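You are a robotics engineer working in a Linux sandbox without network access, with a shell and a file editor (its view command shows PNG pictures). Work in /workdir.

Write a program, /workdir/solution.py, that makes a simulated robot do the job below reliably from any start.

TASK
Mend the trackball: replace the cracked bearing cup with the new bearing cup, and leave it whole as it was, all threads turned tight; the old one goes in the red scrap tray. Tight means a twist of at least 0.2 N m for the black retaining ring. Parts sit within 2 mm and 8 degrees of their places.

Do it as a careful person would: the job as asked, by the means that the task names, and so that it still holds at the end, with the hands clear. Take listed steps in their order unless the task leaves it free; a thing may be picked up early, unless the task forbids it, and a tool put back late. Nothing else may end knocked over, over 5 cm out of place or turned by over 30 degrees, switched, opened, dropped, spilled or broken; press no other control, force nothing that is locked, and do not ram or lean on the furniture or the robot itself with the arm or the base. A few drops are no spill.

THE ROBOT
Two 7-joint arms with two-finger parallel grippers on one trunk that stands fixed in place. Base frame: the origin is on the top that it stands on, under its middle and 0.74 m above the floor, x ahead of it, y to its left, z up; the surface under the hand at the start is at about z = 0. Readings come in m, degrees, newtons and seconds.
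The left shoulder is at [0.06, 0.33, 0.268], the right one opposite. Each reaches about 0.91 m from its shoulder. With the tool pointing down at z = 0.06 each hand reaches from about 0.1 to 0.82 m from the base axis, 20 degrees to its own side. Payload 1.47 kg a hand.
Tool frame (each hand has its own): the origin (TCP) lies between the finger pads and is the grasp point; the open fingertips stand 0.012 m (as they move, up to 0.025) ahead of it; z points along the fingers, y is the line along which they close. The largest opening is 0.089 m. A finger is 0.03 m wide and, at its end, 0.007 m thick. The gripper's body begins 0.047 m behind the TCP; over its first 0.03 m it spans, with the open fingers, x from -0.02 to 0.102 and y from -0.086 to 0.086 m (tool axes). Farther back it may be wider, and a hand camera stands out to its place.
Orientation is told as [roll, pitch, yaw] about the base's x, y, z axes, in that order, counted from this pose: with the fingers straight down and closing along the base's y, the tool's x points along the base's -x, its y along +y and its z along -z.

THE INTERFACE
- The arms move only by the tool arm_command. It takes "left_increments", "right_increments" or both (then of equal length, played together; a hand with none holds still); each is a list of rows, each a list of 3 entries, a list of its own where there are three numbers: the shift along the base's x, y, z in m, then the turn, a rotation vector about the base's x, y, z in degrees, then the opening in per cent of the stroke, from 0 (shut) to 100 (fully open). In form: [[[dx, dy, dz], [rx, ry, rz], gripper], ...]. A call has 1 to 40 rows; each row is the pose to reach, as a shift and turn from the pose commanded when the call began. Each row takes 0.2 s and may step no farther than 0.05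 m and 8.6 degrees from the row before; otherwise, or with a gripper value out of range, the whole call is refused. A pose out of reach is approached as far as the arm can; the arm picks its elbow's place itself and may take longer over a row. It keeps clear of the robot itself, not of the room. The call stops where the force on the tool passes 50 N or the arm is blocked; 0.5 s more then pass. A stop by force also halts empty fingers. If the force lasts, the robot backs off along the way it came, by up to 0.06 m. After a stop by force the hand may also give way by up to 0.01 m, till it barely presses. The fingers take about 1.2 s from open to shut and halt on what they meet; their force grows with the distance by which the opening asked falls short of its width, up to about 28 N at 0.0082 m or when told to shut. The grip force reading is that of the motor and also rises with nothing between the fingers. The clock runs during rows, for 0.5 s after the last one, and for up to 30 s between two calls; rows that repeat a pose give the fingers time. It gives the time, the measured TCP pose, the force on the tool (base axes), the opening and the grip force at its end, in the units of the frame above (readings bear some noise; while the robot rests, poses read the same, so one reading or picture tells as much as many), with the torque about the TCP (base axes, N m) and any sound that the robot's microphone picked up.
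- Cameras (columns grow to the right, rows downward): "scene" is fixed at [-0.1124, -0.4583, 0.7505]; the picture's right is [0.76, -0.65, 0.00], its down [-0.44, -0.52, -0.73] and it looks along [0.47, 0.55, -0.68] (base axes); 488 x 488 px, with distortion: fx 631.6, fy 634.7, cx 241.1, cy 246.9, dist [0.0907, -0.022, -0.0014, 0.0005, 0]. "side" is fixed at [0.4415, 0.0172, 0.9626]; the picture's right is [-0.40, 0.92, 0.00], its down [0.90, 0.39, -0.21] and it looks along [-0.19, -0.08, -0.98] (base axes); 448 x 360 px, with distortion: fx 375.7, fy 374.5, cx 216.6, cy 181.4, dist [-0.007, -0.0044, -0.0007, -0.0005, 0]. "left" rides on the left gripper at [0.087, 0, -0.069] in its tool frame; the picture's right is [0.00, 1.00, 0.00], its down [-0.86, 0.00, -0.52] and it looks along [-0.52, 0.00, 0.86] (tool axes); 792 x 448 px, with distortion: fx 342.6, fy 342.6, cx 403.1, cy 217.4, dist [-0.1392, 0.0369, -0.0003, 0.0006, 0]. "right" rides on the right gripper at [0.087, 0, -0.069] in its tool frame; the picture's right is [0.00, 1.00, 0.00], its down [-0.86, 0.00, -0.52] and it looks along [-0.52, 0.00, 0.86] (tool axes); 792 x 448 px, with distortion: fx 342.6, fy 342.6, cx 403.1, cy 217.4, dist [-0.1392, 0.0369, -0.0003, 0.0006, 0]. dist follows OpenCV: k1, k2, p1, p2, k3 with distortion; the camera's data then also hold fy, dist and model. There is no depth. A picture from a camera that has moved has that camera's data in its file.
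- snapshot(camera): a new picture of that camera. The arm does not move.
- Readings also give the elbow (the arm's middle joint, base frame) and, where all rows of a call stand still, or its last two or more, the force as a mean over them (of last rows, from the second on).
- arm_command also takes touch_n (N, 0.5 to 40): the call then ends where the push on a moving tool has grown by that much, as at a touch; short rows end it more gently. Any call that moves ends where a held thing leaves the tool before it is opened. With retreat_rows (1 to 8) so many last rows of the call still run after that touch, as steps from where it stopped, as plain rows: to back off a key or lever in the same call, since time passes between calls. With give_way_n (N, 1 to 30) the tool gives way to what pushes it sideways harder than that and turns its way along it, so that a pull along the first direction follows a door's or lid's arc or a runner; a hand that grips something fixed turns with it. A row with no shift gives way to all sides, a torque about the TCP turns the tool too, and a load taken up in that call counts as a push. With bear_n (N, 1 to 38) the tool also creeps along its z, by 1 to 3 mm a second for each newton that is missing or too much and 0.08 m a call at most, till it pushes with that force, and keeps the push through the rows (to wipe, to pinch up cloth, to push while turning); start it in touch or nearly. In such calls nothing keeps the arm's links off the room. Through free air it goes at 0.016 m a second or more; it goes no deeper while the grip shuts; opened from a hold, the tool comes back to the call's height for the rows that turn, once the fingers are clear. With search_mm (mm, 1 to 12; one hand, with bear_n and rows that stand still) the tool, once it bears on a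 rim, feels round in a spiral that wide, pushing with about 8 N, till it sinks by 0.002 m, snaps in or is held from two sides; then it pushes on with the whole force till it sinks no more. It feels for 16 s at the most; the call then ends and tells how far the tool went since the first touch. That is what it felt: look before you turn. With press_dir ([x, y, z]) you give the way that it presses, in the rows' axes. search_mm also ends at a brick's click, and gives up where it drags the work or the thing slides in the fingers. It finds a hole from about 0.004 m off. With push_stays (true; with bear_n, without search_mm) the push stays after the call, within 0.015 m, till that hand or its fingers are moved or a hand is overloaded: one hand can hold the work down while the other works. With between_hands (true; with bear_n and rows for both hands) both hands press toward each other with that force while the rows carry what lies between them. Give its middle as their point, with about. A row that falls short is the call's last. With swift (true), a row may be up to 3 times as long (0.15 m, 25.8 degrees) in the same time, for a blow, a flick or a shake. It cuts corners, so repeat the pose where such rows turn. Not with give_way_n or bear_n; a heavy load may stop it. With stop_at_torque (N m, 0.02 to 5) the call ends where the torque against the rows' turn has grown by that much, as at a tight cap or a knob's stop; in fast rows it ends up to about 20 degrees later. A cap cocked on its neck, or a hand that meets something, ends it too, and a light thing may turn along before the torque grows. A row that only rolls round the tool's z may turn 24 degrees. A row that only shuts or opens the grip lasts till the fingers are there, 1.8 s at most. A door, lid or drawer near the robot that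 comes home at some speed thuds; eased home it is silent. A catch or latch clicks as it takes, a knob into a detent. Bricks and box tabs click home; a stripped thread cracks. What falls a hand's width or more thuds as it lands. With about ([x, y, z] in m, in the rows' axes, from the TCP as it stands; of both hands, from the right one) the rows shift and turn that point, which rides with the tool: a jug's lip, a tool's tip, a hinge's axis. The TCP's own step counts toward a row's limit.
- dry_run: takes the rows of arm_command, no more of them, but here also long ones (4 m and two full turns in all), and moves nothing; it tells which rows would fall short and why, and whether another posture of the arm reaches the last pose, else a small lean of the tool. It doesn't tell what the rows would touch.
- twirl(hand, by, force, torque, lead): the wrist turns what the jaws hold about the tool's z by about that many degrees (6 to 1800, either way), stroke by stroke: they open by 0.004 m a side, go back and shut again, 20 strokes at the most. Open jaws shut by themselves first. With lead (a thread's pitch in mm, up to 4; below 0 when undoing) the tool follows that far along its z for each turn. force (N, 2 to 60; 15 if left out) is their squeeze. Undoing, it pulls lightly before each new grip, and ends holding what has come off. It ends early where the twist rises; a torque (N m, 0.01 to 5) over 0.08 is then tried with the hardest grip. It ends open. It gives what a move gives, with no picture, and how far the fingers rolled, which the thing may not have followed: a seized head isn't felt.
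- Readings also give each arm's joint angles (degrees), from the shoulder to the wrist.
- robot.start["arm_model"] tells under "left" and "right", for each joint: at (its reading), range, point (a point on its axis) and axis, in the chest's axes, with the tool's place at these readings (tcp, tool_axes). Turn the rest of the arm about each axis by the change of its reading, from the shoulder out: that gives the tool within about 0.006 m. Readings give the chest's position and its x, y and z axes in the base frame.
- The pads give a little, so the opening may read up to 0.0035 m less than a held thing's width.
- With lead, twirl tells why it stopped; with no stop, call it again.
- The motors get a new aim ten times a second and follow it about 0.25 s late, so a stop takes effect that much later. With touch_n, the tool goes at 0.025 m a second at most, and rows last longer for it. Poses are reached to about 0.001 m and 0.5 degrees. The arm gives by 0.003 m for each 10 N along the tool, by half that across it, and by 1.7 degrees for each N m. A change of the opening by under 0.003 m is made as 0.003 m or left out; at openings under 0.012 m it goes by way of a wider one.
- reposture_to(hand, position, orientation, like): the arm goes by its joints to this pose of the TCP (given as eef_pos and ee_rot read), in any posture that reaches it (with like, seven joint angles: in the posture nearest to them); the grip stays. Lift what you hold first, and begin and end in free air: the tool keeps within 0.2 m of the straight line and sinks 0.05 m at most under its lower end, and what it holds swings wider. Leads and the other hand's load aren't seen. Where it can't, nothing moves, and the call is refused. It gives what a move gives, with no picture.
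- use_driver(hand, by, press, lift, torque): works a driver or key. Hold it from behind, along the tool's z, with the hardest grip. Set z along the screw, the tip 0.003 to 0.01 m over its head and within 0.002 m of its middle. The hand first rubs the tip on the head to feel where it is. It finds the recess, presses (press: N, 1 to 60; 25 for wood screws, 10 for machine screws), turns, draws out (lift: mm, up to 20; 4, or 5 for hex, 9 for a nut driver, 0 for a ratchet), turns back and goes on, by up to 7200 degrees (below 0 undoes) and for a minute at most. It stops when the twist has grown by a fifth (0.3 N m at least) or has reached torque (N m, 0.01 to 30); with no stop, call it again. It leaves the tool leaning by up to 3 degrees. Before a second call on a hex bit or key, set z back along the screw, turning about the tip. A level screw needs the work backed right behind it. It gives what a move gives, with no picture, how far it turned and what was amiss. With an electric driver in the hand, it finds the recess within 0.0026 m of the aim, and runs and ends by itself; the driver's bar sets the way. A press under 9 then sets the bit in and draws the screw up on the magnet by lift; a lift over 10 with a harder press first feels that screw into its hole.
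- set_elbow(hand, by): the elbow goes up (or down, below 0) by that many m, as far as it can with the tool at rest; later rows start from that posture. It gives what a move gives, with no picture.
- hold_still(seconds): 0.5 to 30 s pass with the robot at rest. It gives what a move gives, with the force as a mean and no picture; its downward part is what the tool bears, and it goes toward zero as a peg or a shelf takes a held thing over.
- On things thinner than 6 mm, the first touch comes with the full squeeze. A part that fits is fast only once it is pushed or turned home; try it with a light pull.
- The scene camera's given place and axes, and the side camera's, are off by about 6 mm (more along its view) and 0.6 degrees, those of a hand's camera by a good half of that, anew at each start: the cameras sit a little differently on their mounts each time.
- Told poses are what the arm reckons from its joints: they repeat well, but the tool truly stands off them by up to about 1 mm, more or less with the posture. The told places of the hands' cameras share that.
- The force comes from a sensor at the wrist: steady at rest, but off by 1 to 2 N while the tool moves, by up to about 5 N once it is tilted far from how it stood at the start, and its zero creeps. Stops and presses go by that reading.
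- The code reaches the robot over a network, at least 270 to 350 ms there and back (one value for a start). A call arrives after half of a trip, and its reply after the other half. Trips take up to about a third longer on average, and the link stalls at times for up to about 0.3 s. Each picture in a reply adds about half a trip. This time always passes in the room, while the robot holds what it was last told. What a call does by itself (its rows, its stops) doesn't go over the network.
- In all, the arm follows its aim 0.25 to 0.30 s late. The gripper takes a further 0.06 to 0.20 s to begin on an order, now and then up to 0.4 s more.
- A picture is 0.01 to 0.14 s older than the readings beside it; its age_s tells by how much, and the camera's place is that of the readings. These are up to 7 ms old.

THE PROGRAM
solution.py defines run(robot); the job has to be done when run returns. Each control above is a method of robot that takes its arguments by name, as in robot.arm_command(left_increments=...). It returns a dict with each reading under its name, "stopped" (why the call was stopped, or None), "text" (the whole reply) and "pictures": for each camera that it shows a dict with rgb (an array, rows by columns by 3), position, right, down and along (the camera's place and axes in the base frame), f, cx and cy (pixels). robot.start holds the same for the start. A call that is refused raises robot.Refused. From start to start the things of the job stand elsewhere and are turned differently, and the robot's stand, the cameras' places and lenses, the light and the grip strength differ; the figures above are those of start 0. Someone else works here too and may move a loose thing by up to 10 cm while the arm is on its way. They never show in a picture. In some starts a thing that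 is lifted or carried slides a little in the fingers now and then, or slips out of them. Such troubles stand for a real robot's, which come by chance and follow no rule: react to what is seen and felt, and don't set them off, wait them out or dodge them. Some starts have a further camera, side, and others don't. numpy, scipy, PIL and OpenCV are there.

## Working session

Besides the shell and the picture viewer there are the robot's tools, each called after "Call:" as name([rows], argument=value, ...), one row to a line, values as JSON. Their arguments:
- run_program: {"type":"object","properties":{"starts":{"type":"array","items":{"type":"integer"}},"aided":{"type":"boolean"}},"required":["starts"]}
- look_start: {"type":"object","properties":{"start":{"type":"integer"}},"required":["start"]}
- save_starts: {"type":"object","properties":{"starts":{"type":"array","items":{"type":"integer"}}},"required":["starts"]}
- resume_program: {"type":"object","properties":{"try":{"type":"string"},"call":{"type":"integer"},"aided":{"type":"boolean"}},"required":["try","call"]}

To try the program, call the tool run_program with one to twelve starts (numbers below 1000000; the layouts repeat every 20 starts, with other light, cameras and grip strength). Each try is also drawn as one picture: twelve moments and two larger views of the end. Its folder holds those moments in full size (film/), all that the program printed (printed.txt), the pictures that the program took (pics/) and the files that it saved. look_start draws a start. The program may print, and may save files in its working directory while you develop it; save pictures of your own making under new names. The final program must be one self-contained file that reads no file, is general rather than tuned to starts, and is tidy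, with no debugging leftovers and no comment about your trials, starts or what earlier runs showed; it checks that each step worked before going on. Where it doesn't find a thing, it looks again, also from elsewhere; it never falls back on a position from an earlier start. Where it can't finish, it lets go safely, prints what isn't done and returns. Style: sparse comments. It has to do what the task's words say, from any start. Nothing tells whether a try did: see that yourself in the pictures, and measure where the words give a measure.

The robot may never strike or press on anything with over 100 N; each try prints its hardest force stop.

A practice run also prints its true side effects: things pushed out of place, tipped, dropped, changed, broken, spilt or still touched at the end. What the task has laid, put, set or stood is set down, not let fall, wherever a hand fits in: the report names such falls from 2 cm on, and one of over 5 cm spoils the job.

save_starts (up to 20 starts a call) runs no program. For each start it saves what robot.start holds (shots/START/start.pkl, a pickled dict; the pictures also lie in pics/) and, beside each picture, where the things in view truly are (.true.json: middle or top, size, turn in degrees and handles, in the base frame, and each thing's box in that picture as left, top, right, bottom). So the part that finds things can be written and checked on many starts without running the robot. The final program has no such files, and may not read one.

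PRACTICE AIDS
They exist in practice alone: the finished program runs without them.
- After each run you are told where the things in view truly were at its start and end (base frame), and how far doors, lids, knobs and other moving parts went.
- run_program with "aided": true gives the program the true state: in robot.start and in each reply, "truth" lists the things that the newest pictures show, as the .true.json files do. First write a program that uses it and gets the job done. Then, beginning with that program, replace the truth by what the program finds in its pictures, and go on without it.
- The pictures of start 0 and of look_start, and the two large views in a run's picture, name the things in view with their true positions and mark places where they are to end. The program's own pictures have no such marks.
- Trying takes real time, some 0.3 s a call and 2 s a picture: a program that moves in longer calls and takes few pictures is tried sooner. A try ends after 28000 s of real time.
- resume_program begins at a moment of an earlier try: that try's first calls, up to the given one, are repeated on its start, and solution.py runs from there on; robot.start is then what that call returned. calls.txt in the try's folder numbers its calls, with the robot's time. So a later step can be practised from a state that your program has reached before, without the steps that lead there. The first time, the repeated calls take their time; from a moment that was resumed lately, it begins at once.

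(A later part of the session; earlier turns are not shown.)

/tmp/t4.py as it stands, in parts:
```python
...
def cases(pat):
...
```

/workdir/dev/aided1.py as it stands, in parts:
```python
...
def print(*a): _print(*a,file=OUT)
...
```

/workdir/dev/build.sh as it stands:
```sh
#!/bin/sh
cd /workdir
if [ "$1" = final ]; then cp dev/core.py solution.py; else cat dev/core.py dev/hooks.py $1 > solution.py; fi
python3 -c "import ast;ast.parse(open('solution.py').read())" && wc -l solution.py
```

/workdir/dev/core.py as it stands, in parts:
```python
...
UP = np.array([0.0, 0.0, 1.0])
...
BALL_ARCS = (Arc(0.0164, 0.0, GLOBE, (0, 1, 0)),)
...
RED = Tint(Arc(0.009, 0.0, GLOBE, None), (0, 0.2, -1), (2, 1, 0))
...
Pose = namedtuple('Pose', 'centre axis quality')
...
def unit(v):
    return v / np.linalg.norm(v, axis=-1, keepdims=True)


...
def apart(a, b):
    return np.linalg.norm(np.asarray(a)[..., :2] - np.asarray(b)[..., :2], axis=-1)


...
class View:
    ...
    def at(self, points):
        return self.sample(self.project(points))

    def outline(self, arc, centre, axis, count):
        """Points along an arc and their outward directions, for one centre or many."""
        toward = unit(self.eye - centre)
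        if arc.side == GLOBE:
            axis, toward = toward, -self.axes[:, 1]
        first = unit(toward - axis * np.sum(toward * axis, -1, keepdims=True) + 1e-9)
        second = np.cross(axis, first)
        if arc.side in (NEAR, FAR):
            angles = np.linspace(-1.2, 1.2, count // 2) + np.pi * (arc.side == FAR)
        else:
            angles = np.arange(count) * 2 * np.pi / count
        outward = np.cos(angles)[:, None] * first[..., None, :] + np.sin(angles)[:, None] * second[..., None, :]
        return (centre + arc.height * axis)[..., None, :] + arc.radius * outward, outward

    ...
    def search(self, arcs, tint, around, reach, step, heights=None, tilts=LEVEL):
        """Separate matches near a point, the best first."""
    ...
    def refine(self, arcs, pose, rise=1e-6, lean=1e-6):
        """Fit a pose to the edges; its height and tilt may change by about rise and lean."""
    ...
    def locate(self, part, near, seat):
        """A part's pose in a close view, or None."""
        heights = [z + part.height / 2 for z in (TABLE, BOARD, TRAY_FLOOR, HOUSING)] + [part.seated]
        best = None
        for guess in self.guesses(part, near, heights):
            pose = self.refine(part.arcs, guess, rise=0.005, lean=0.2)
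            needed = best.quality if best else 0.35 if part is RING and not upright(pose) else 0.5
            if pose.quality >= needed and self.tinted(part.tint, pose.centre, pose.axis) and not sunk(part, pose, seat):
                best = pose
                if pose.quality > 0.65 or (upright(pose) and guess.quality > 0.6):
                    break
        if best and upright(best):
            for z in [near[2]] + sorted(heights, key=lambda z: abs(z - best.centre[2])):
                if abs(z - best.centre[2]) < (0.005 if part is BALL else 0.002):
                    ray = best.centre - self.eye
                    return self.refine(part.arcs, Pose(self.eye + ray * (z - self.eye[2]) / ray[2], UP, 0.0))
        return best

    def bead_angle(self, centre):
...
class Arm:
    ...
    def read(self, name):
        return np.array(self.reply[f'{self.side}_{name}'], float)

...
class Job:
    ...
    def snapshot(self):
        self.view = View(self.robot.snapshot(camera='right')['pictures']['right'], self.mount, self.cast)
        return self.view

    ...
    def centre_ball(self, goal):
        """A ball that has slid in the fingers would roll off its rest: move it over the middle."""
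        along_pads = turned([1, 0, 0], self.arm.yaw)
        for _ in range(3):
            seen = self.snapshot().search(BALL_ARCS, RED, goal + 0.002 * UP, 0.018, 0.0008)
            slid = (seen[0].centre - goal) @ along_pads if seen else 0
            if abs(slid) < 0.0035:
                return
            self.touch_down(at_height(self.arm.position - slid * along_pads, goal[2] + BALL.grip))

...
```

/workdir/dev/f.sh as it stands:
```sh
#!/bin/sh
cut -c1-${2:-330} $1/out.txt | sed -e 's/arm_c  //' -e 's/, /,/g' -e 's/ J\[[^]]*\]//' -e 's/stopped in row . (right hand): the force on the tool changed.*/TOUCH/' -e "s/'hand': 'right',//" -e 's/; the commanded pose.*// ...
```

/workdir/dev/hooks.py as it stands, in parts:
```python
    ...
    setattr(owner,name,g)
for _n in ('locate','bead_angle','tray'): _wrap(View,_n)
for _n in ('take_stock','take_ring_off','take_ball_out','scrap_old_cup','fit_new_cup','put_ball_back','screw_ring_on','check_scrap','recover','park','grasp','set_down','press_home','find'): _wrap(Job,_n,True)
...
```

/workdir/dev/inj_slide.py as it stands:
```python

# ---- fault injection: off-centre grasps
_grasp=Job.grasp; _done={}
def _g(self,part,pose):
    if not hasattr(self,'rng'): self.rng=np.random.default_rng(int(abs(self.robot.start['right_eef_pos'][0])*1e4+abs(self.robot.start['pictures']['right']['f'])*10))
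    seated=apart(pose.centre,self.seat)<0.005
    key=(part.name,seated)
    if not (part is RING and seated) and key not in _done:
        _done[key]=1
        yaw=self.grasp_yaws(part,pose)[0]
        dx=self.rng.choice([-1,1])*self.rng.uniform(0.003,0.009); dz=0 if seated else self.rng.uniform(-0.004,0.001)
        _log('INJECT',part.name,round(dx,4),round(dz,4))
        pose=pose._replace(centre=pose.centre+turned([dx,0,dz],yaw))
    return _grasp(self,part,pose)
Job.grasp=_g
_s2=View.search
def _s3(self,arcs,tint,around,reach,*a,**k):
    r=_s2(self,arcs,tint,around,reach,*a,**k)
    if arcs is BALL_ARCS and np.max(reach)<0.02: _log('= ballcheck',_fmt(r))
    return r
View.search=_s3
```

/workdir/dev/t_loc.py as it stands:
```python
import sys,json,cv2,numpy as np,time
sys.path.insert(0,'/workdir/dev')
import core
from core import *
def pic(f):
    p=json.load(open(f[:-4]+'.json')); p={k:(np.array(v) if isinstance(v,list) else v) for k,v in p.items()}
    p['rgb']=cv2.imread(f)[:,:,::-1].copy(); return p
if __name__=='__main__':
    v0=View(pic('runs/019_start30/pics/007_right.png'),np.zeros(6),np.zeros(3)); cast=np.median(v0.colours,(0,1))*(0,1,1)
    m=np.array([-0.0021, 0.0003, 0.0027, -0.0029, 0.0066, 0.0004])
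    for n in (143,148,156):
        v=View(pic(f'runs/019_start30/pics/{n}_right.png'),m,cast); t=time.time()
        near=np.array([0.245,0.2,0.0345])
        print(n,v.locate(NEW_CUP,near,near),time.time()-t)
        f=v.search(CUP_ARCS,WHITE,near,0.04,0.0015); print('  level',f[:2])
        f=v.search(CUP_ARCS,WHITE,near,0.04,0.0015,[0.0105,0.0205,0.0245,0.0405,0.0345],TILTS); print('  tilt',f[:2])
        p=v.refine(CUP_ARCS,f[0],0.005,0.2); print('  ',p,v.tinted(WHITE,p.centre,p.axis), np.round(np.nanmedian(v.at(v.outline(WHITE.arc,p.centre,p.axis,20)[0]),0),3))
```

View /workdir/v/d2.png

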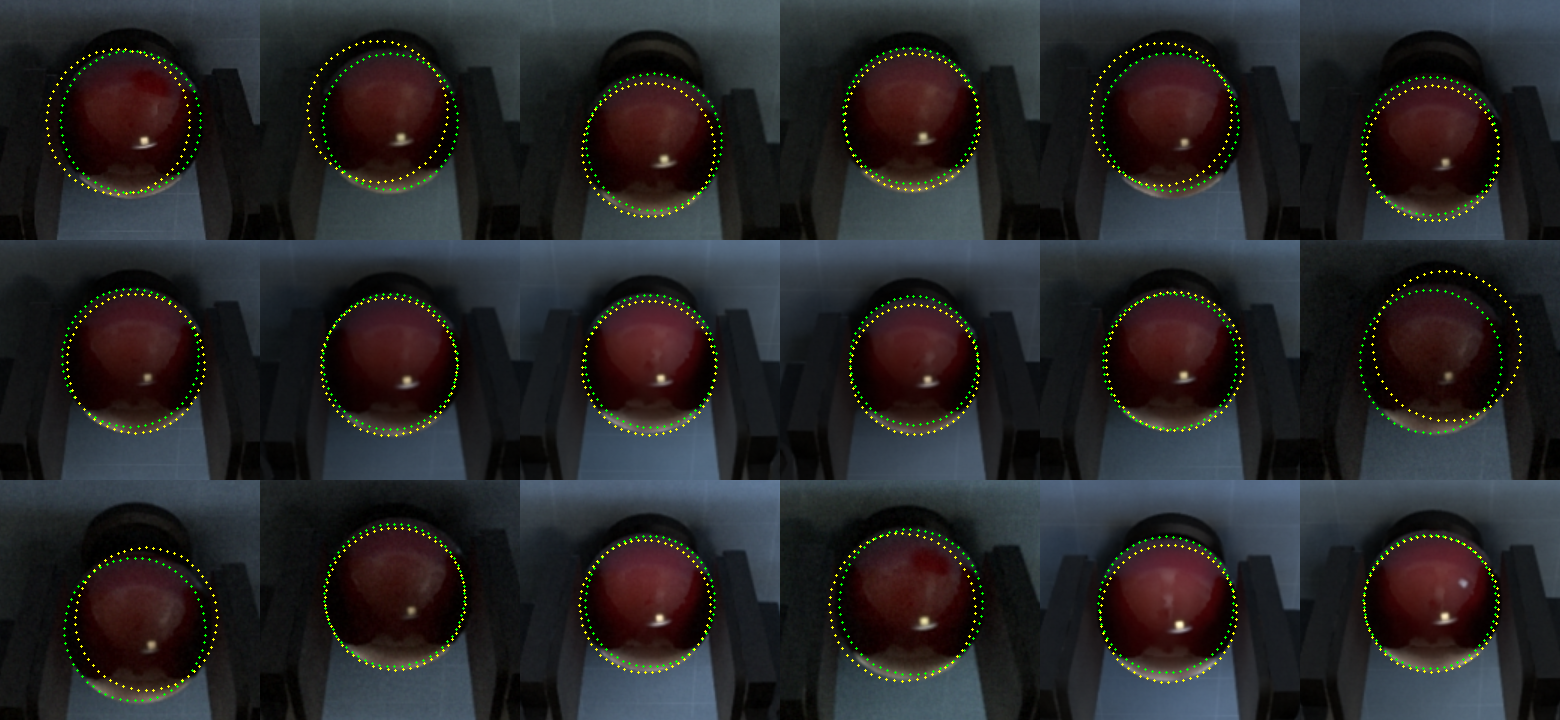

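```bash
cd /workdir && cat > /tmp/t5.py <<'E'
import sys; sys.path.insert(0,'/tmp')
from t4 import *
import matplotlib
E
cat > /tmp/t5.py <<'E'
import sys; sys.path.insert(0,'/tmp')
from t4 import *
C=list(cases('runs/02[0-3]_*'))+list(cases('runs/019_*'))
res={}
prof=[]
for f,v,t,goal,p in C:
    # apparent offset along x at the goal's height
    ray=t-v.eye; app=(v.eye+ray*(goal[2]-v.eye[2])/ray[2]-goal)[0]
    d=np.arange(-0.045,0.05,0.0005)
    pts=goal+np.stack(np.meshgrid(d,np.linspace(-0.004,0.004,9),[0.0],indexing='ij'),-1)[:,:,0]
    red=np.nanmean(v.at(pts)[...,1],1)
    prof.append((d-app,red))
    for th in (0.02,0.04,0.06):
        on=d[red>th]
        res.setdefault(('mid',th),[]).append((on.min()+on.max())/2-app)
        res.setdefault(('near',th),[]).append(on.min()-app)
        res.setdefault(('far',th),[]).append(on.max()-app)
        res.setdefault(('mean',th),[]).append(on.mean()-app)
print(len(C))
for k,r in sorted(res.items()): r=1000*np.array(r); print(k,np.round([r.mean(),r.std(),r.min(),r.max()],1))
im=np.full((400,1000,3),255,np.uint8)
for d,r in prof: cv2.polylines(im,[np.int32(np.c_[500+d*1e4,320-r*800])],False,tuple(int(c) for c in np.random.randint(0,200,3)))
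cv2.line(im,(0,320),(1000,320),(0,0,0)); cv2.imwrite('v/d2.png',im)
E
python3 /tmp/t5.py
```

```text
Traceback (most recent call last):
  File "/tmp/t5.py", line 15, in <module>
    res.setdefault(('mid',th),[]).append((on.min()+on.max())/2-app)
                                          ~~~~~~^^
ValueError: zero-size array to reduction operation minimum which has no identity
```

View /workdir/v/d2.png

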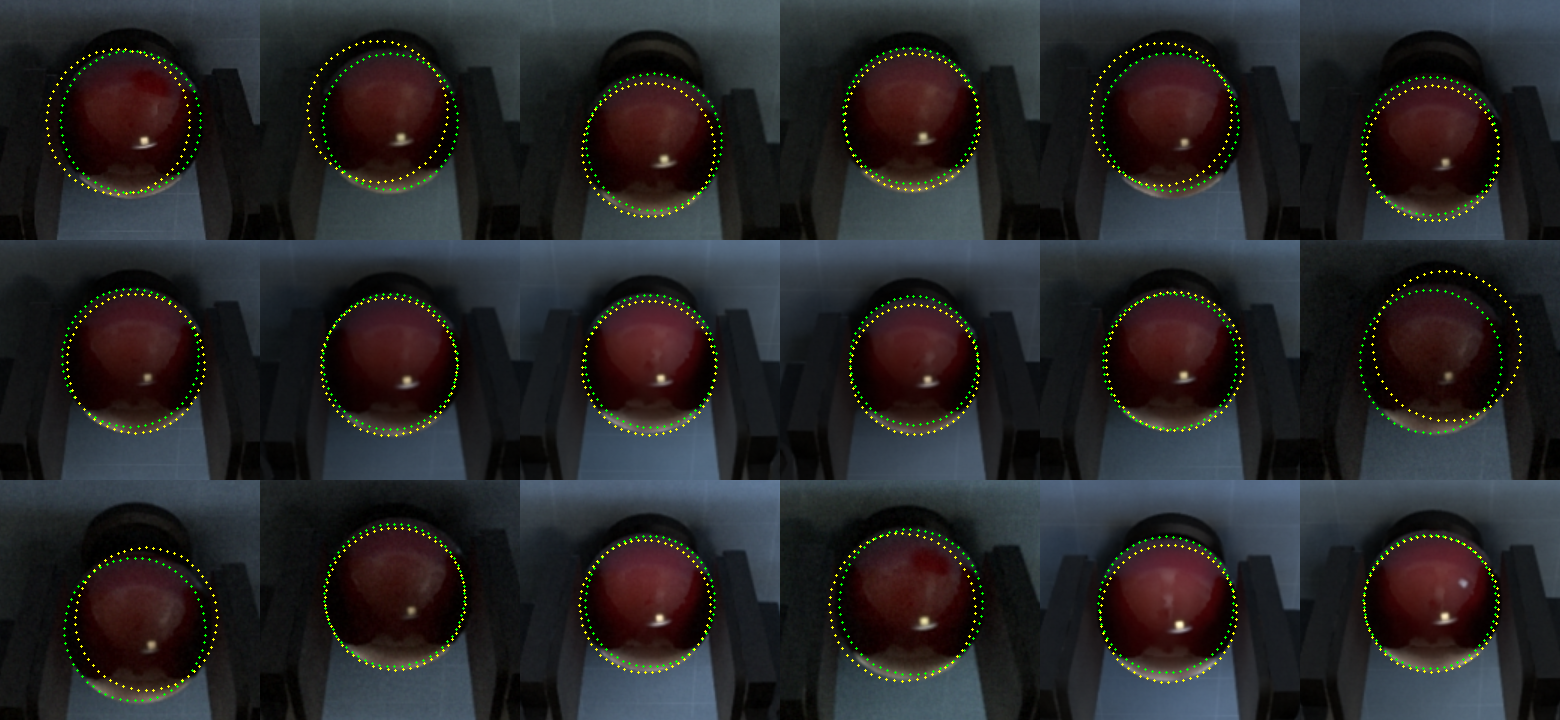

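```bash
cd /workdir && sed -i "s/^res={}/C=[c for c in C if apart(c[2],c[3])<0.015 and apart(c[4],c[3])<0.015]\nres={}/" /tmp/t5.py && python3 /tmp/t5.py
```

```text
48
('far', 0.02) [27.   1.2 23.9 29.8]
('far', 0.04) [25.9  1.4 22.9 29.3]
('far', 0.06) [24.   1.7 20.9 28.3]
('mean', 0.02) [3.2 0.8 1.3 4.8]
('mean', 0.04) [3.  0.7 1.  4.1]
('mean', 0.06) [2.2 0.9 0.  3.8]
('mid', 0.02) [3.1 1.  0.1 4.8]
('mid', 0.04) [3.  0.7 1.  4.1]
('mid', 0.06) [2.2 0.9 0.  3.8]
('near', 0.02) [-20.8   1.9 -27.6 -17.9]
('near', 0.04) [-20.    1.4 -22.6 -17.5]
('near', 0.06) [-19.6   1.5 -22.5 -17. ]
```

```bash
cd /workdir && python3 - <<'E'
s=open('dev/core.py').read()
def rep(a,b):
    global s
    assert s.count(a)==1,(s.count(a),a)
    s=s.replace(a,b)
rep('''                    ray = best.centre - self.eye
                    return self.refine(part.arcs, Pose(self.eye + ray * (z - self.eye[2]) / ray[2], UP, 0.0))
        return best
''','''                    return self.refine(part.arcs, Pose(self.follow(best.centre - self.eye, z), UP, 0.0))
        return best

    def ball_offset(self, point, direction):
        """How far along a direction the ball lies from a point. In the fingers' shade only its red shows."""
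        line = point + np.arange(-0.045, 0.05, 0.0005)[:, None] * direction
        strip = line + np.linspace(-0.004, 0.004, 9)[:, None, None] * np.cross(UP, direction)
        red = line[self.at(strip)[..., 1].mean(0) > 0.04]
        if len(red) < 60:
            return 0.0
        return (self.follow(unit(red[[0, -1]] - self.eye).sum(0), point[2]) - point) @ direction
''')
rep('''    def outline(self, arc,''','''    def follow(self, ray, z):
        return self.eye + ray * (z - self.eye[2]) / ray[2]

    def outline(self, arc,''')
rep('''            seen = self.snapshot().search(BALL_ARCS, RED, goal + 0.002 * UP, 0.018, 0.0008)
            slid = (seen[0].centre - goal) @ along_pads if seen else 0
            if abs(slid) < 0.0035:
''','''            slid = self.snapshot().ball_offset(goal + 0.002 * UP, along_pads)
            if abs(slid) < 0.0045:
''')
open('dev/core.py','w').write(s)
E
cat > /tmp/t6.py <<'E'
import sys; sys.path.insert(0,'/tmp')
from t4 import *
C=list(cases('runs/02[0-3]_*'))+list(cases('runs/019_*'))
C=[c for c in C if apart(c[2],c[3])<0.015 and apart(c[4],c[3])<0.015]
print(sorted((round(1000*(t-goal)[0]),round(1000*float(v.ball_offset(goal+0.002*UP,np.array([1.,0,0]))),1)) for f,v,t,goal,p in C))
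E
python3 /tmp/t6.py; sed -i '/^_s2=View.search/,$d' dev/inj_slide.py; sed -i "s/for _n in ('locate','bead_angle','tray')/for _n in ('locate','bead_angle','tray','ball_offset')/" dev/hooks.py; dev/build.sh dev/inj_slide.py
```

```text
[(-10, -8.5), (-7, -6.1), (-7, -5.4), (-6, -5.1), (-5, -4.0), (-4, -5.0), (-4, -4.0), (-4, -3.4), (-4, -2.7), (-3, -2.8), (-3, -2.7), (-3, -2.6), (-3, -2.5), (-3, -2.5), (-3, -2.2), (-2, -3.3), (-2, -2.2), (-1, -2.0), (-1, -1.1), (0, -3.8), (0, -3.1), (0, -2.9), (0, -2.4), (0, -2.4), (0, -2.4), (0, -2.2), (0, -2.1), (0, -1.9), (0, -1.8), (0, -1.6), (0, -1.5), (0, -1.5), (0, -1.4), (0, -1.4), (0, -1.2), (0, -1.2), (0, -0.9), (0, -0.8), (0, 0.3), (1, -0.7), (4, 4.1), (4, 4.2), (5, 5.1), (5, 5.8), (6, 5.6), (6, 7.2), (7, 8.1), (7, 9.1)]
879 solution.py
```

Call:
run_program(starts=[72,73,74,75,76,77,78,79], aided=true)

```text
start 72: the program ran to its end; ended at 402 s after 222 calls; force stops 0; side effects: none; picture: runs/024_start72/film.png
truly, at the start (base frame, m): new bearing cup middle [0.357, 0.034, 0.021], turned 155.0 degrees; red ball middle [0.245, 0.1, 0.049], turned -90.0 degrees; black retaining ring middle [0.245, 0.1, 0.043], turned -90.0 degrees; scrap tray top [0.235, -0.1, 0.014], turned -63.0 degrees; leaflet middle [0.516, 0.083, 0.133], turned -87.0 degrees; red scrap tray middle [0.235, -0.1, 0.019], turned -63.0 degrees; trackball housing middle [0.245, 0.1, 0.024], turned -90.0 degrees; blue kit board middle [0.255, 0.1, 0.009], turned -90.0 degrees
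truly, at the end (base frame, m): new bearing cup middle [0.245, 0.1, 0.035], turned 151.0 degrees; red ball middle [0.245, 0.1, 0.049], turned -94.0 degrees; black retaining ring middle [0.245, 0.1, 0.043], turned -33.0 degrees; cracked bearing cup middle [0.229, -0.1, 0.025], turned -89.0 degrees; scrap tray top [0.235, -0.1, 0.014], turned -63.0 degrees; trackball housing middle [0.245, 0.1, 0.024], turned -91.0 degrees; red scrap tray middle [0.235, -0.1, 0.019], turned -63.0 degrees; blue kit board middle [0.255, 0.1, 0.009], turned -90.0 degrees; leaflet middle [0.516, 0.083, 0.133], turned -87.0 degrees; second keyboard half middle [0.198, 0.737, 0.021], turned -90.0 degrees
! the new cup does not sit right
The trackball is mended.

start 73: the program ran to its end; ended at 451 s after 239 calls; force stops 0; side effects: none; picture: runs/024_start73/film.png
truly, at the start (base frame, m): new bearing cup middle [0.408, -0.003, 0.021], turned -86.0 degrees; red ball middle [0.295, 0.05, 0.049], turned -90.0 degrees; black retaining ring middle [0.295, 0.05, 0.043], turned -90.0 degrees; scrap tray top [0.237, -0.081, 0.014], turned 170.0 degrees; leaflet middle [0.573, 0.127, 0.133], turned -84.0 degrees; red scrap tray middle [0.237, -0.081, 0.019], turned 170.0 degrees; trackball housing middle [0.295, 0.05, 0.024], turned -90.0 degrees; blue kit board middle [0.305, 0.05, 0.009], turned -90.0 degrees
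truly, at the end (base frame, m): new bearing cup middle [0.295, 0.05, 0.035], turned -91.0 degrees; red ball middle [0.295, 0.05, 0.049], turned -94.0 degrees; black retaining ring middle [0.295, 0.05, 0.043], turned -92.0 degrees; cracked bearing cup middle [0.242, -0.082, 0.025], turned -89.0 degrees; scrap tray top [0.237, -0.081, 0.014], turned 170.0 degrees; trackball housing middle [0.295, 0.05, 0.024], turned -91.0 degrees; blue kit board middle [0.305, 0.05, 0.009], turned -90.0 degrees; red scrap tray middle [0.237, -0.081, 0.019], turned 170.0 degrees; leaflet middle [0.573, 0.127, 0.133], turned -84.0 degrees; second keyboard half middle [0.248, 0.687, 0.021], turned -90.0 degrees
! the new cup does not sit right
! the retaining ring does not sit right
The trackball is mended.

start 74: the program ran to its end; ended at 385 s after 204 calls; force stops 0; side effects: none; picture: runs/024_start74/film.png
truly, at the start (base frame, m): new bearing cup middle [0.39, 0.106, 0.021], turned 145.0 degrees; red ball middle [0.295, 0.1, 0.049], turned -90.0 degrees; black retaining ring middle [0.295, 0.1, 0.043], turned -90.0 degrees; scrap tray top [0.25, -0.105, 0.014], turned -90.0 degrees; leaflet middle [0.583, 0.131, 0.133], turned -93.0 degrees; trackball housing middle [0.295, 0.1, 0.024], turned -90.0 degrees; blue kit board middle [0.305, 0.1, 0.009], turned -90.0 degrees; red scrap tray middle [0.25, -0.105, 0.019], turned -90.0 degrees
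truly, at the end (base frame, m): new bearing cup middle [0.295, 0.1, 0.035], turned 153.0 degrees; red ball middle [0.295, 0.1, 0.049], turned -106.0 degrees; black retaining ring middle [0.295, 0.1, 0.043], turned -128.0 degrees; cracked bearing cup middle [0.243, -0.105, 0.025], turned -89.0 degrees; scrap tray top [0.25, -0.105, 0.014], turned -90.0 degrees; trackball housing middle [0.295, 0.1, 0.024], turned -91.0 degrees; red scrap tray middle [0.25, -0.105, 0.019], turned -90.0 degrees; blue kit board middle [0.305, 0.1, 0.009], turned -90.0 degrees; leaflet middle [0.583, 0.131, 0.133], turned -93.0 degrees; second keyboard half middle [0.248, 0.737, 0.021], turned -90.0 degrees
! the new cup does not go home
The trackball is mended.

start 75: the program ran to its end; ended at 412 s after 221 calls; force stops 0; side effects: none; picture: runs/024_start75/film.png
truly, at the start (base frame, m): new bearing cup middle [0.358, -0.118, 0.021], turned -168.0 degrees; red ball middle [0.295, 0.05, 0.049], turned -90.0 degrees; black retaining ring middle [0.295, 0.05, 0.043], turned -90.0 degrees; scrap tray top [0.247, -0.083, 0.014], turned 21.0 degrees; leaflet middle [0.566, 0.087, 0.133], turned -96.0 degrees; trackball housing middle [0.295, 0.05, 0.024], turned -90.0 degrees; blue kit board middle [0.305, 0.05, 0.009], turned -90.0 degrees; red scrap tray middle [0.247, -0.083, 0.019], turned 21.0 degrees
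truly, at the end (base frame, m): new bearing cup middle [0.295, 0.05, 0.035], turned 151.0 degrees; red ball middle [0.295, 0.05, 0.049], turned -96.0 degrees; black retaining ring middle [0.295, 0.05, 0.043], turned -96.0 degrees; cracked bearing cup middle [0.253, -0.082, 0.025], turned -89.0 degrees; scrap tray top [0.247, -0.083, 0.014], turned 20.0 degrees; trackball housing middle [0.295, 0.05, 0.024], turned -91.0 degrees; blue kit board middle [0.305, 0.05, 0.009], turned -90.0 degrees; red scrap tray middle [0.247, -0.083, 0.019], turned 20.0 degrees; leaflet middle [0.566, 0.087, 0.133], turned -96.0 degrees; second keyboard half middle [0.248, 0.687, 0.021], turned -90.0 degrees
! the new cup does not go home
! the retaining ring does not sit right
The trackball is mended.

start 76: the program ran to its end; ended at 462 s after 211 calls; force stops 0; side effects: none; picture: runs/024_start76/film.png
truly, at the start (base frame, m): new bearing cup middle [0.353, 0.025, 0.021], turned 162.0 degrees; red ball middle [0.245, 0.1, 0.049], turned -90.0 degrees; black retaining ring middle [0.245, 0.1, 0.043], turned -90.0 degrees; scrap tray top [0.2, -0.105, 0.014], turned -90.0 degrees; leaflet middle [0.534, -0.009, 0.133], turned -94.0 degrees; trackball housing middle [0.245, 0.1, 0.024], turned -90.0 degrees; blue kit board middle [0.255, 0.1, 0.009], turned -90.0 degrees; red scrap tray middle [0.2, -0.105, 0.019], turned -90.0 degrees
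truly, at the end (base frame, m): new bearing cup middle [0.245, 0.1, 0.035], turned 149.0 degrees; red ball middle [0.245, 0.1, 0.049], turned -115.0 degrees; black retaining ring middle [0.245, 0.1, 0.043], turned 110.0 degrees; cracked bearing cup middle [0.208, -0.104, 0.025], turned -89.0 degrees; scrap tray top [0.2, -0.106, 0.014], turned -90.0 degrees; trackball housing middle [0.245, 0.1, 0.024], turned -91.0 degrees; blue kit board middle [0.255, 0.1, 0.009], turned -90.0 degrees; red scrap tray middle [0.2, -0.106, 0.019], turned -90.0 degrees; leaflet middle [0.534, -0.009, 0.133], turned -94.0 degrees; second keyboard half middle [0.198, 0.737, 0.021], turned -90.0 degrees
! the retaining ring does not sit right
! the ring does not come off
The trackball is mended.

start 77: the program ran to its end; ended at 402 s after 211 calls; force stops 0; side effects: none; picture: runs/024_start77/film.png
truly, at the start (base frame, m): new bearing cup middle [0.417, -0.129, 0.021], turned 38.0 degrees; red ball middle [0.295, 0.0, 0.049], turned -90.0 degrees; black retaining ring middle [0.295, 0.0, 0.043], turned -90.0 degrees; cracked bearing cup middle [0.295, 0.0, 0.035], turned -90.0 degrees; scrap tray top [0.25, -0.205, 0.014], turned -90.0 degrees; trackball housing middle [0.295, 0.0, 0.024], turned -90.0 degrees; leaflet middle [0.58, -0.021, 0.133], turned -85.0 degrees; blue kit board middle [0.305, 0.0, 0.009], turned -90.0 degrees; red scrap tray middle [0.25, -0.205, 0.019], turned -90.0 degrees
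truly, at the end (base frame, m): new bearing cup middle [0.295, 0.0, 0.035], turned 34.0 degrees; red ball middle [0.295, 0.0, 0.049], turned -66.0 degrees; black retaining ring middle [0.295, 0.0, 0.043], turned -96.0 degrees; cracked bearing cup middle [0.241, -0.205, 0.025], turned -90.0 degrees; scrap tray top [0.25, -0.205, 0.014], turned -90.0 degrees; trackball housing middle [0.295, 0.0, 0.024], turned -91.0 degrees; blue kit board middle [0.305, 0.0, 0.009], turned -90.0 degrees; red scrap tray middle [0.25, -0.205, 0.019], turned -90.0 degrees; leaflet middle [0.58, -0.021, 0.133], turned -85.0 degrees; second keyboard half middle [0.248, 0.637, 0.021], turned -90.0 degrees
! the new cup does not sit right
The trackball is mended.

start 78: the program ran to its end; ended at 369 s after 202 calls; force stops 0; side effects: none; picture: runs/024_start78/film.png
truly, at the start (base frame, m): new bearing cup middle [0.3, -0.09, 0.021], turned -177.0 degrees; red ball middle [0.245, 0.1, 0.049], turned -90.0 degrees; black retaining ring middle [0.245, 0.1, 0.043], turned -90.0 degrees; cracked bearing cup middle [0.245, 0.1, 0.035], turned -90.0 degrees; scrap tray top [0.2, -0.105, 0.014], turned -90.0 degrees; leaflet middle [0.51, 0.024, 0.133], turned -88.0 degrees; red scrap tray middle [0.2, -0.105, 0.019], turned -90.0 degrees; trackball housing middle [0.245, 0.1, 0.024], turned -90.0 degrees; blue kit board middle [0.255, 0.1, 0.009], turned -90.0 degrees
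truly, at the end (base frame, m): new bearing cup middle [0.245, 0.1, 0.035], turned 149.0 degrees; red ball middle [0.245, 0.1, 0.049], turned -105.0 degrees; black retaining ring middle [0.245, 0.1, 0.043], turned -167.0 degrees; cracked bearing cup middle [0.197, -0.105, 0.025], turned -83.0 degrees; scrap tray top [0.2, -0.105, 0.014], turned -90.0 degrees; trackball housing middle [0.245, 0.1, 0.024], turned -91.0 degrees; blue kit board middle [0.255, 0.1, 0.009], turned -90.0 degrees; leaflet middle [0.51, 0.024, 0.133], turned -88.0 degrees; red scrap tray middle [0.2, -0.105, 0.019], turned -90.0 degrees; second keyboard half middle [0.198, 0.737, 0.021], turned -90.0 degrees
! the new cup does not go home
The trackball is mended.

start 79: the program ran to its end; ended at 343 s after 199 calls; force stops 0; side effects: none; picture: runs/024_start79/film.png
truly, at the start (base frame, m): new bearing cup middle [0.302, 0.08, 0.021], turned -56.0 degrees; red ball middle [0.245, 0.2, 0.049], turned -90.0 degrees; black retaining ring middle [0.245, 0.2, 0.043], turned -90.0 degrees; scrap tray top [0.209, 0.068, 0.014], turned -86.0 degrees; leaflet middle [0.532, 0.145, 0.133], turned -88.0 degrees; trackball housing middle [0.245, 0.2, 0.024], turned -90.0 degrees; red scrap tray middle [0.209, 0.068, 0.019], turned -86.0 degrees; blue kit board middle [0.255, 0.2, 0.009], turned -90.0 degrees
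truly, at the end (base frame, m): new bearing cup middle [0.245, 0.2, 0.035], turned 27.0 degrees; red ball middle [0.245, 0.2, 0.049], turned -95.0 degrees; black retaining ring middle [0.245, 0.2, 0.043], turned -92.0 degrees; cracked bearing cup middle [0.218, 0.067, 0.025], turned -89.0 degrees; scrap tray top [0.209, 0.068, 0.014], turned -86.0 degrees; red scrap tray middle [0.209, 0.068, 0.019], turned -86.0 degrees; trackball housing middle [0.245, 0.2, 0.024], turned -91.0 degrees; blue kit board middle [0.255, 0.2, 0.009], turned -90.0 degrees; leaflet middle [0.532, 0.145, 0.133], turned -88.0 degrees
! the fingers met something over the new cup
The trackball is mended.
```

```bash
cd /workdir; for s in 76 73 75; do echo == $s; n=$(grep -n "> screw_ring_on" runs/024_start$s/out.txt | head -1 | cut -d: -f1); dev/f.sh runs/024_start$s 290 | sed -n "$((n)),\$p" | sed '/> check_scrap/,$d' | grep "INJECT\|!!!\|twirl\|SNAP .*=\|locate\|set_down ->\|bear_n" ; done
```

```text
== 76
= locate retaining ring -> Pose([0.2853,-0.014,0.023] tilt [0.0,-0.0] q 0.89)
INJECT retaining ring 0.0039 0.0009
= set_down -> 0.0035
  #150 arm_c {'bear_n': 8,'search_mm': 3} t246.4 p[0.2431,0.1003,0.0531] r[-0.4,-1.5,-0.1] F[0.2,-0.1,0.5] w0.0584 g26.8 the right tool went since the first touch: [-0.001,-0.0002,-0.0087] stopped in row 3 (right hand): it sank and bears again,or 
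  #151 arm_c {'bear_n': 6} t248.2 p[0.2434,0.1006,0.0529] r[-0.5,-1.5,-0.1] F[-0.3,-1.9,5.2] w0.0584 g26.7
  #156 SNAP new=([0.244,0.1,0.035],153.0,0) ball=([0.244,0.1,0.049],-101.0,34) ring=([0.242,0.101,0.048],88.0,4)
= locate retaining ring -> Pose([0.241,0.1014,0.0468] tilt [-0.0,-0.0] q 0.52)
!!! Setback the retaining ring does not sit right
= locate retaining ring -> Pose([0.2412,0.1014,0.0468] tilt [-0.0,0.0] q 0.46)
  #165 arm_c {'bear_n': 6} t265.4 p[0.2407,0.1013,0.0601] r[0.0,0.0,0.0] F[-0.6,-1.8,5.2] w0.0584 g26.9
  #166 twirl {'by': 150,'force': 30,'torque': 0.4,'lead': np.float64(2.0)} t273.5 p[0.2464,0.0993,0.0594] r[-0.1,-0.3,-150.1] F[0.4,0.0,-0.1] w0.0724 g0.2 fingers rolled: 150.0 strokes: 2
  #167 twirl {'by': -720,'force': 30,'torque': 1.0,'lead': np.float64(-2.0)} t344.6 p[0.243,0.0991,0.0901] r[-0.4,-0.3,-60.5] F[0.0,0.1,0.6] w0.0 g23.6 fingers rolled: -668.0 strokes: 5 stopped: the grip shut on nothing
!!! Setback the ring does not come off
  #172 SNAP new=([0.244,0.099,0.035],150.0,0) ball=([0.244,0.099,0.049],-114.0,26) ring=([0.245,0.1,0.047],-68.0,0) board=([0.255,0.099,0.009],-90.0,0) tray=([0.2,-0.106,0.019],-90.0,0)
= locate retaining ring -> Pose([0.2437,0.0996,0.0468] tilt [-0.0,-0.0] q 0.72)
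  #177 arm_c {'bear_n': 6} t358.7 p[0.2433,0.0994,0.0594] r[-0.1,0.0,0.1] F[-0.5,-2.4,5.2] w0.0576 g27.3
  #178 twirl {'by': 150,'force': 30,'torque': 0.4,'lead': np.float64(2.0)} t366.8 p[0.2451,0.0997,0.0586] r[0.0,-0.1,-149.9] F[0.4,0.1,0.2] w0.0716 g0.1 fingers rolled: 150.0 strokes: 2
  #179 twirl {'by': -720,'force': 30,'torque': 1.0,'lead': np.float64(-2.0)} t376.7 p[0.2437,0.0986,0.0652] r[0.0,0.0,80.2] F[0.3,0.3,-0.3] w0.0576 g26.6 fingers rolled: -230.0 strokes: 2 stopped: it has come off its thread and is 
= set_down -> -0.0002
  #185 arm_c {'bear_n': 6} t386.8 p[0.2433,0.1,0.0596] r[0.0,0.0,0.2] F[-2.0,-3.2,6.1] w0.0576 g26.7
  #191 SNAP new=([0.245,0.1,0.035],149.0,0) ball=([0.245,0.1,0.049],-115.0,25) ring=([0.245,0.1,0.047],-69.0,0) house=([0.245,0.1,0.024],-90.0,0) board=([0.255,0.1,0.009],-90.0,0)
= locate retaining ring -> Pose([0.2437,0.0999,0.0468] tilt [-0.0,-0.0] q 0.73)
  #196 arm_c {'bear_n': 6} t401.2 p[0.2434,0.1,0.06] r[0.1,-0.1,0.0] F[-0.7,-3.3,5.7] w0.0576 g27.1
  #197 twirl {'by': 1080,'force': 30,'torque': 0.4,'lead': np.float64(2.0)} t442.7 p[0.2444,0.0998,0.0564] r[0.6,-0.1,-144.9] F[0.3,-0.1,-0.3] w0.0716 g0.0 fingers rolled: 541.0 strokes: 5 stopped: the twist at the wrist rose to the
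  #202 SNAP ring=([0.245,0.1,0.043],110.0,0) house=([0.245,0.1,0.024],-91.0,0)
= locate retaining ring -> Pose([0.2439,0.0997,0.043] tilt [-0.0,-0.0] q 0.76)
== 73
= locate retaining ring -> Pose([0.3542,-0.0614,0.023] tilt [-0.0,-0.0] q 0.91)
INJECT retaining ring 0.0055 -0.0036
= set_down -> 0.007
  #190 arm_c {'bear_n': 8,'search_mm': 3} t325.3 p[0.297,0.0481,0.0541] r[0.3,-0.4,-0.7] F[0.7,-0.8,0.6] w0.0584 g26.0 the right tool went since the first touch: [0.0015,-0.0017,-0.0054] stopped in row 3 (right hand): it sank and bears again,or i
  #191 arm_c {'bear_n': 6} t327.3 p[0.2972,0.0485,0.054] r[0.3,-0.4,-0.7] F[-1.0,-2.5,5.0] w0.0584 g26.3
  #196 SNAP new=([0.295,0.05,0.035],-89.0,0) ball=([0.295,0.05,0.049],-92.0,1) ring=([0.292,0.048,0.048],87.0,4)
= locate retaining ring -> Pose([0.2923,0.0475,0.0468] tilt [-0.0,0.0] q 0.48)
!!! Setback the retaining ring does not sit right
= locate retaining ring -> Pose([0.2925,0.0477,0.0468] tilt [-0.0,0.0] q 0.47)
  #205 arm_c {'bear_n': 6} t346.1 p[0.294,0.0497,0.0578] r[-0.1,-0.1,-0.1] F[0.6,-2.2,8.6] w0.0584 g27.6
  #206 twirl {'by': 150,'force': 30,'torque': 0.4,'lead': np.float64(2.0)} t354.2 p[0.2962,0.0499,0.0567] r[0.0,-0.1,-149.9] F[-0.2,-0.4,-0.8] w0.0724 g0.1 fingers rolled: 150.0 strokes: 2
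  #207 twirl {'by': -720,'force': 30,'torque': 1.0,'lead': np.float64(-2.0)} t364.2 p[0.2944,0.0484,0.0627] r[-0.1,-0.2,70.1] F[-0.3,-0.8,-0.7] w0.0584 g27.3 fingers rolled: -220.0 strokes: 2 stopped: it has come off its thread an
= set_down -> -0.0018
  #213 arm_c {'bear_n': 6} t374.8 p[0.2943,0.0497,0.058] r[0.0,0.2,-0.1] F[-1.3,-2.9,5.5] w0.0584 g26.9
  #219 SNAP new=([0.295,0.05,0.035],-90.0,0) ball=([0.295,0.05,0.049],-94.0,5) ring=([0.295,0.05,0.047],89.0,0)
= locate retaining ring -> Pose([0.2954,0.0492,0.0468] tilt [-0.0,-0.0] q 0.73)
  #224 arm_c {'bear_n': 6} t390.0 p[0.2958,0.0495,0.0593] r[0.0,0.0,-0.1] F[-1.5,-3.3,5.0] w0.0584 g27.9
  #225 twirl {'by': 1080,'force': 30,'torque': 0.4,'lead': np.float64(2.0)} t430.2 p[0.2953,0.0502,0.0561] r[0.2,-0.6,-136.8] F[-0.5,-0.5,-0.6] w0.0728 g0.1 fingers rolled: 549.0 strokes: 5 stopped: the twist at the wrist rose to th
  #230 SNAP new=([0.295,0.05,0.035],-91.0,0) ring=([0.295,0.05,0.043],-92.0,0) house=([0.295,0.05,0.024],-91.0,0)
= locate retaining ring -> Pose([0.2947,0.0494,0.043] tilt [-0.0,0.0] q 0.77)
== 75
= locate retaining ring -> Pose([0.2726,0.2055,0.023] tilt [0.0,-0.0] q 0.90)
INJECT retaining ring -0.0065 -0.0002
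= set_down -> 0.0096
  #175 arm_c {'bear_n': 8,'search_mm': 3} t309.2 p[0.2924,0.0492,0.0578] r[0.3,-0.2,-1.1] F[0.1,-0.2,0.5] w0.0585 g23.5 the right tool went since the first touch: [-0.0025,-0.0012,-0.005] stopped in row 3 (right hand): it sank and bears again,or 
  #176 arm_c {'bear_n': 6} t311.1 p[0.2928,0.0499,0.056] r[0.3,-0.1,-1.0] F[-0.9,-1.7,5.1] w0.0585 g23.9
  #182 SNAP new=([0.296,0.05,0.035],152.0,0) ball=([0.296,0.05,0.049],-94.0,11) ring=([0.299,0.05,0.048],87.0,4)
= locate retaining ring -> Pose([0.3005,0.0498,0.0468] tilt [0.0,-0.0] q 0.49)
!!! Setback the retaining ring does not sit right
= locate retaining ring -> Pose([0.3004,0.0497,0.0468] tilt [0.0,-0.0] q 0.55)
= set_down -> -0.0016
  #196 arm_c {'bear_n': 6} t338.0 p[0.2965,0.0497,0.0581] r[-0.1,-0.4,0.0] F[1.8,-2.0,5.5] w0.058 g23.5
  #201 SNAP new=([0.295,0.05,0.035],152.0,0) ball=([0.295,0.05,0.049],-94.0,12) ring=([0.295,0.05,0.047],86.0,0) house=([0.295,0.05,0.024],-90.0,0)
= locate retaining ring -> Pose([0.2951,0.05,0.0468] tilt [-0.0,-0.0] q 0.82)
  #206 arm_c {'bear_n': 6} t352.2 p[0.2952,0.0498,0.06] r[0.2,0.0,0.2] F[-1.1,-2.1,5.5] w0.058 g23.8
  #207 twirl {'by': 1080,'force': 30,'torque': 0.4,'lead': np.float64(2.0)} t392.7 p[0.2952,0.0496,0.0583] r[0.5,0.3,-140.6] F[0.0,0.2,-0.1] w0.0727 g0.1 fingers rolled: 544.0 strokes: 5 stopped: the twist at the wrist rose to the to
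  #212 SNAP new=([0.295,0.05,0.035],151.0,0) ball=([0.295,0.05,0.049],-96.0,12) ring=([0.295,0.05,0.043],-96.0,0) house=([0.295,0.05,0.024],-91.0,0)
= locate retaining ring -> Pose([0.2953,0.0495,0.043] tilt [-0.0,0.0] q 0.83)
```

```bash
cd /workdir && for s in 72 73 77; do echo == $s; n=$(grep -n "> fit_new_cup" runs/024_start$s/out.txt | head -1 | cut -d: -f1); dev/f.sh runs/024_start$s 230 | sed -n "$((n)),\$p" | sed '/> put_ball_back/,$d' | grep "INJECT\|!!!\|SNAP .*=\|locate\|set_down ->\|search_mm" ; done; grep -h "ball_offset" runs/024_*/out.txt | tr '\n' ' ' | sed 's/= ball_offset -> //g'
```

```text
== 72
= locate new cup -> Pose([0.3572,0.0342,0.0205] tilt [-0.0,-0.0] q 0.90)
INJECT new cup 0.0055 -0.0001
= set_down -> 0.0129
  #116 arm_c {'bear_n': 8,'search_mm': 3} t210.0 p[0.2497,0.0995,0.0684] r[0.3,-0.3,-6.0] F[-0.1,-0.5,0.6] w0.0407 g25.0 the right tool went since the first touch: [0.004,-0.0019,-0.0061] 
  #122 SNAP new=([0.245,0.1,0.041],157.0,20)
= locate new cup -> Pose([0.2457,0.1005,0.0405] tilt [19.0,-0.0] q 0.83)
!!! Setback the new cup does not sit right
= locate new cup -> Pose([0.2458,0.1005,0.0404] tilt [19.0,-0.0] q 0.83)
INJECT new cup 0.0079 0
= set_down -> 0.0004402
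  #143 SNAP new=([0.262,0.296,0.021],160.0,0)
= locate new cup -> Pose([0.2621,0.2964,0.0205] tilt [-0.0,0.0] q 0.87)
= locate new cup -> Pose([0.262,0.2962,0.0205] tilt [-0.0,-0.0] q 0.88)
= locate new cup -> Pose([0.2622,0.2961,0.0205] tilt [-0.0,0.0] q 0.87)
= set_down -> 0.0001
  #164 SNAP new=([0.244,0.101,0.035],150.0,0)
= locate new cup -> Pose([0.2447,0.1011,0.0345] tilt [-0.0,-0.0] q 0.80)
== 73
= locate new cup -> Pose([0.4078,-0.0036,0.0205] tilt [-0.0,-0.0] q 0.84)
INJECT new cup 0.0033 -0.003
= set_down -> 0.0091
  #112 arm_c {'bear_n': 8,'search_mm': 3} t204.2 p[0.2997,0.0493,0.0643] r[0.4,-0.4,-5.5] F[-0.6,-0.4,1.2] w0.0416 g26.2 the right tool went since the first touch: [0.0043,-0.0006,-0.0054
  #118 SNAP new=([0.295,0.05,0.041],-88.0,21)
= locate new cup -> Pose([0.2952,0.0494,0.0409] tilt [20.0,-0.0] q 0.81)
!!! Setback the new cup does not sit right
= locate new cup -> Pose([0.295,0.0492,0.0411] tilt [20.0,-0.0] q 0.82)
INJECT new cup -0.0089 0
= set_down -> 0.00147
  #139 SNAP new=([0.278,0.202,0.021],-85.0,0)
= locate new cup -> Pose([0.2781,0.2008,0.0205] tilt [-0.0,0.0] q 0.88)
= locate new cup -> Pose([0.2781,0.2008,0.0205] tilt [-0.0,-0.0] q 0.87)
= set_down -> 0.0109
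  #152 arm_c {'bear_n': 8,'search_mm': 3} t266.4 p[0.295,0.0483,0.0624] r[0.9,0.2,-4.9] F[0.0,-0.7,0.6] w0.0416 g27.1 the right tool went since the first touch: [0.0005,-0.0014,-0.0003] s
  #158 SNAP new=([0.295,0.049,0.035],-88.0,0) house=([0.295,0.05,0.024],-90.0,0)
= locate new cup -> Pose([0.2955,0.0486,0.0345] tilt [-0.0,0.0] q 0.74)
== 77
= locate new cup -> Pose([0.4158,-0.1274,0.0205] tilt [-0.0,-0.0] q 0.88)
INJECT new cup 0.0031 -0.0038
= set_down -> 0.0091
  #108 arm_c {'bear_n': 8,'search_mm': 3} t202.1 p[0.2974,-0.0001,0.0653] r[0.4,-0.4,-8.7] F[-0.1,-1.1,1.2] w0.0408 g24.9 the right tool went since the first touch: [0.0031,-0.0011,-0.0035]
  #114 SNAP new=([0.296,0.0,0.039],35.0,16)
= locate new cup -> Pose([0.2938,0.0009,0.04] tilt [16.0,-1.0] q 0.76)
!!! Setback the new cup does not sit right
= locate new cup -> Pose([0.2939,0.001,0.0399] tilt [15.0,-1.0] q 0.73)
INJECT new cup -0.0034 0
= set_down -> 0.001166
  #135 SNAP new=([0.276,0.162,0.021],37.0,0)
= locate new cup -> Pose([0.2735,0.1633,0.0205] tilt [-0.0,-0.0] q 0.87)
= locate new cup -> Pose([0.2737,0.1633,0.0205] tilt [-0.0,0.0] q 0.88)
= set_down -> -0.0003
  #153 SNAP new=([0.294,0.0,0.035],30.0,0)
= locate new cup -> Pose([0.2926,0.0008,0.0345] tilt [-0.0,0.0] q 0.79)
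-0.006078 -0.001759 0.01046 -0.003059 0.0036 0.007172 -0.002867 0.006758 -0.002787 -0.002566 -0.002226 -0.002929 
```

```bash
cd /workdir && dev/build.sh
```

```text
864 solution.py
```

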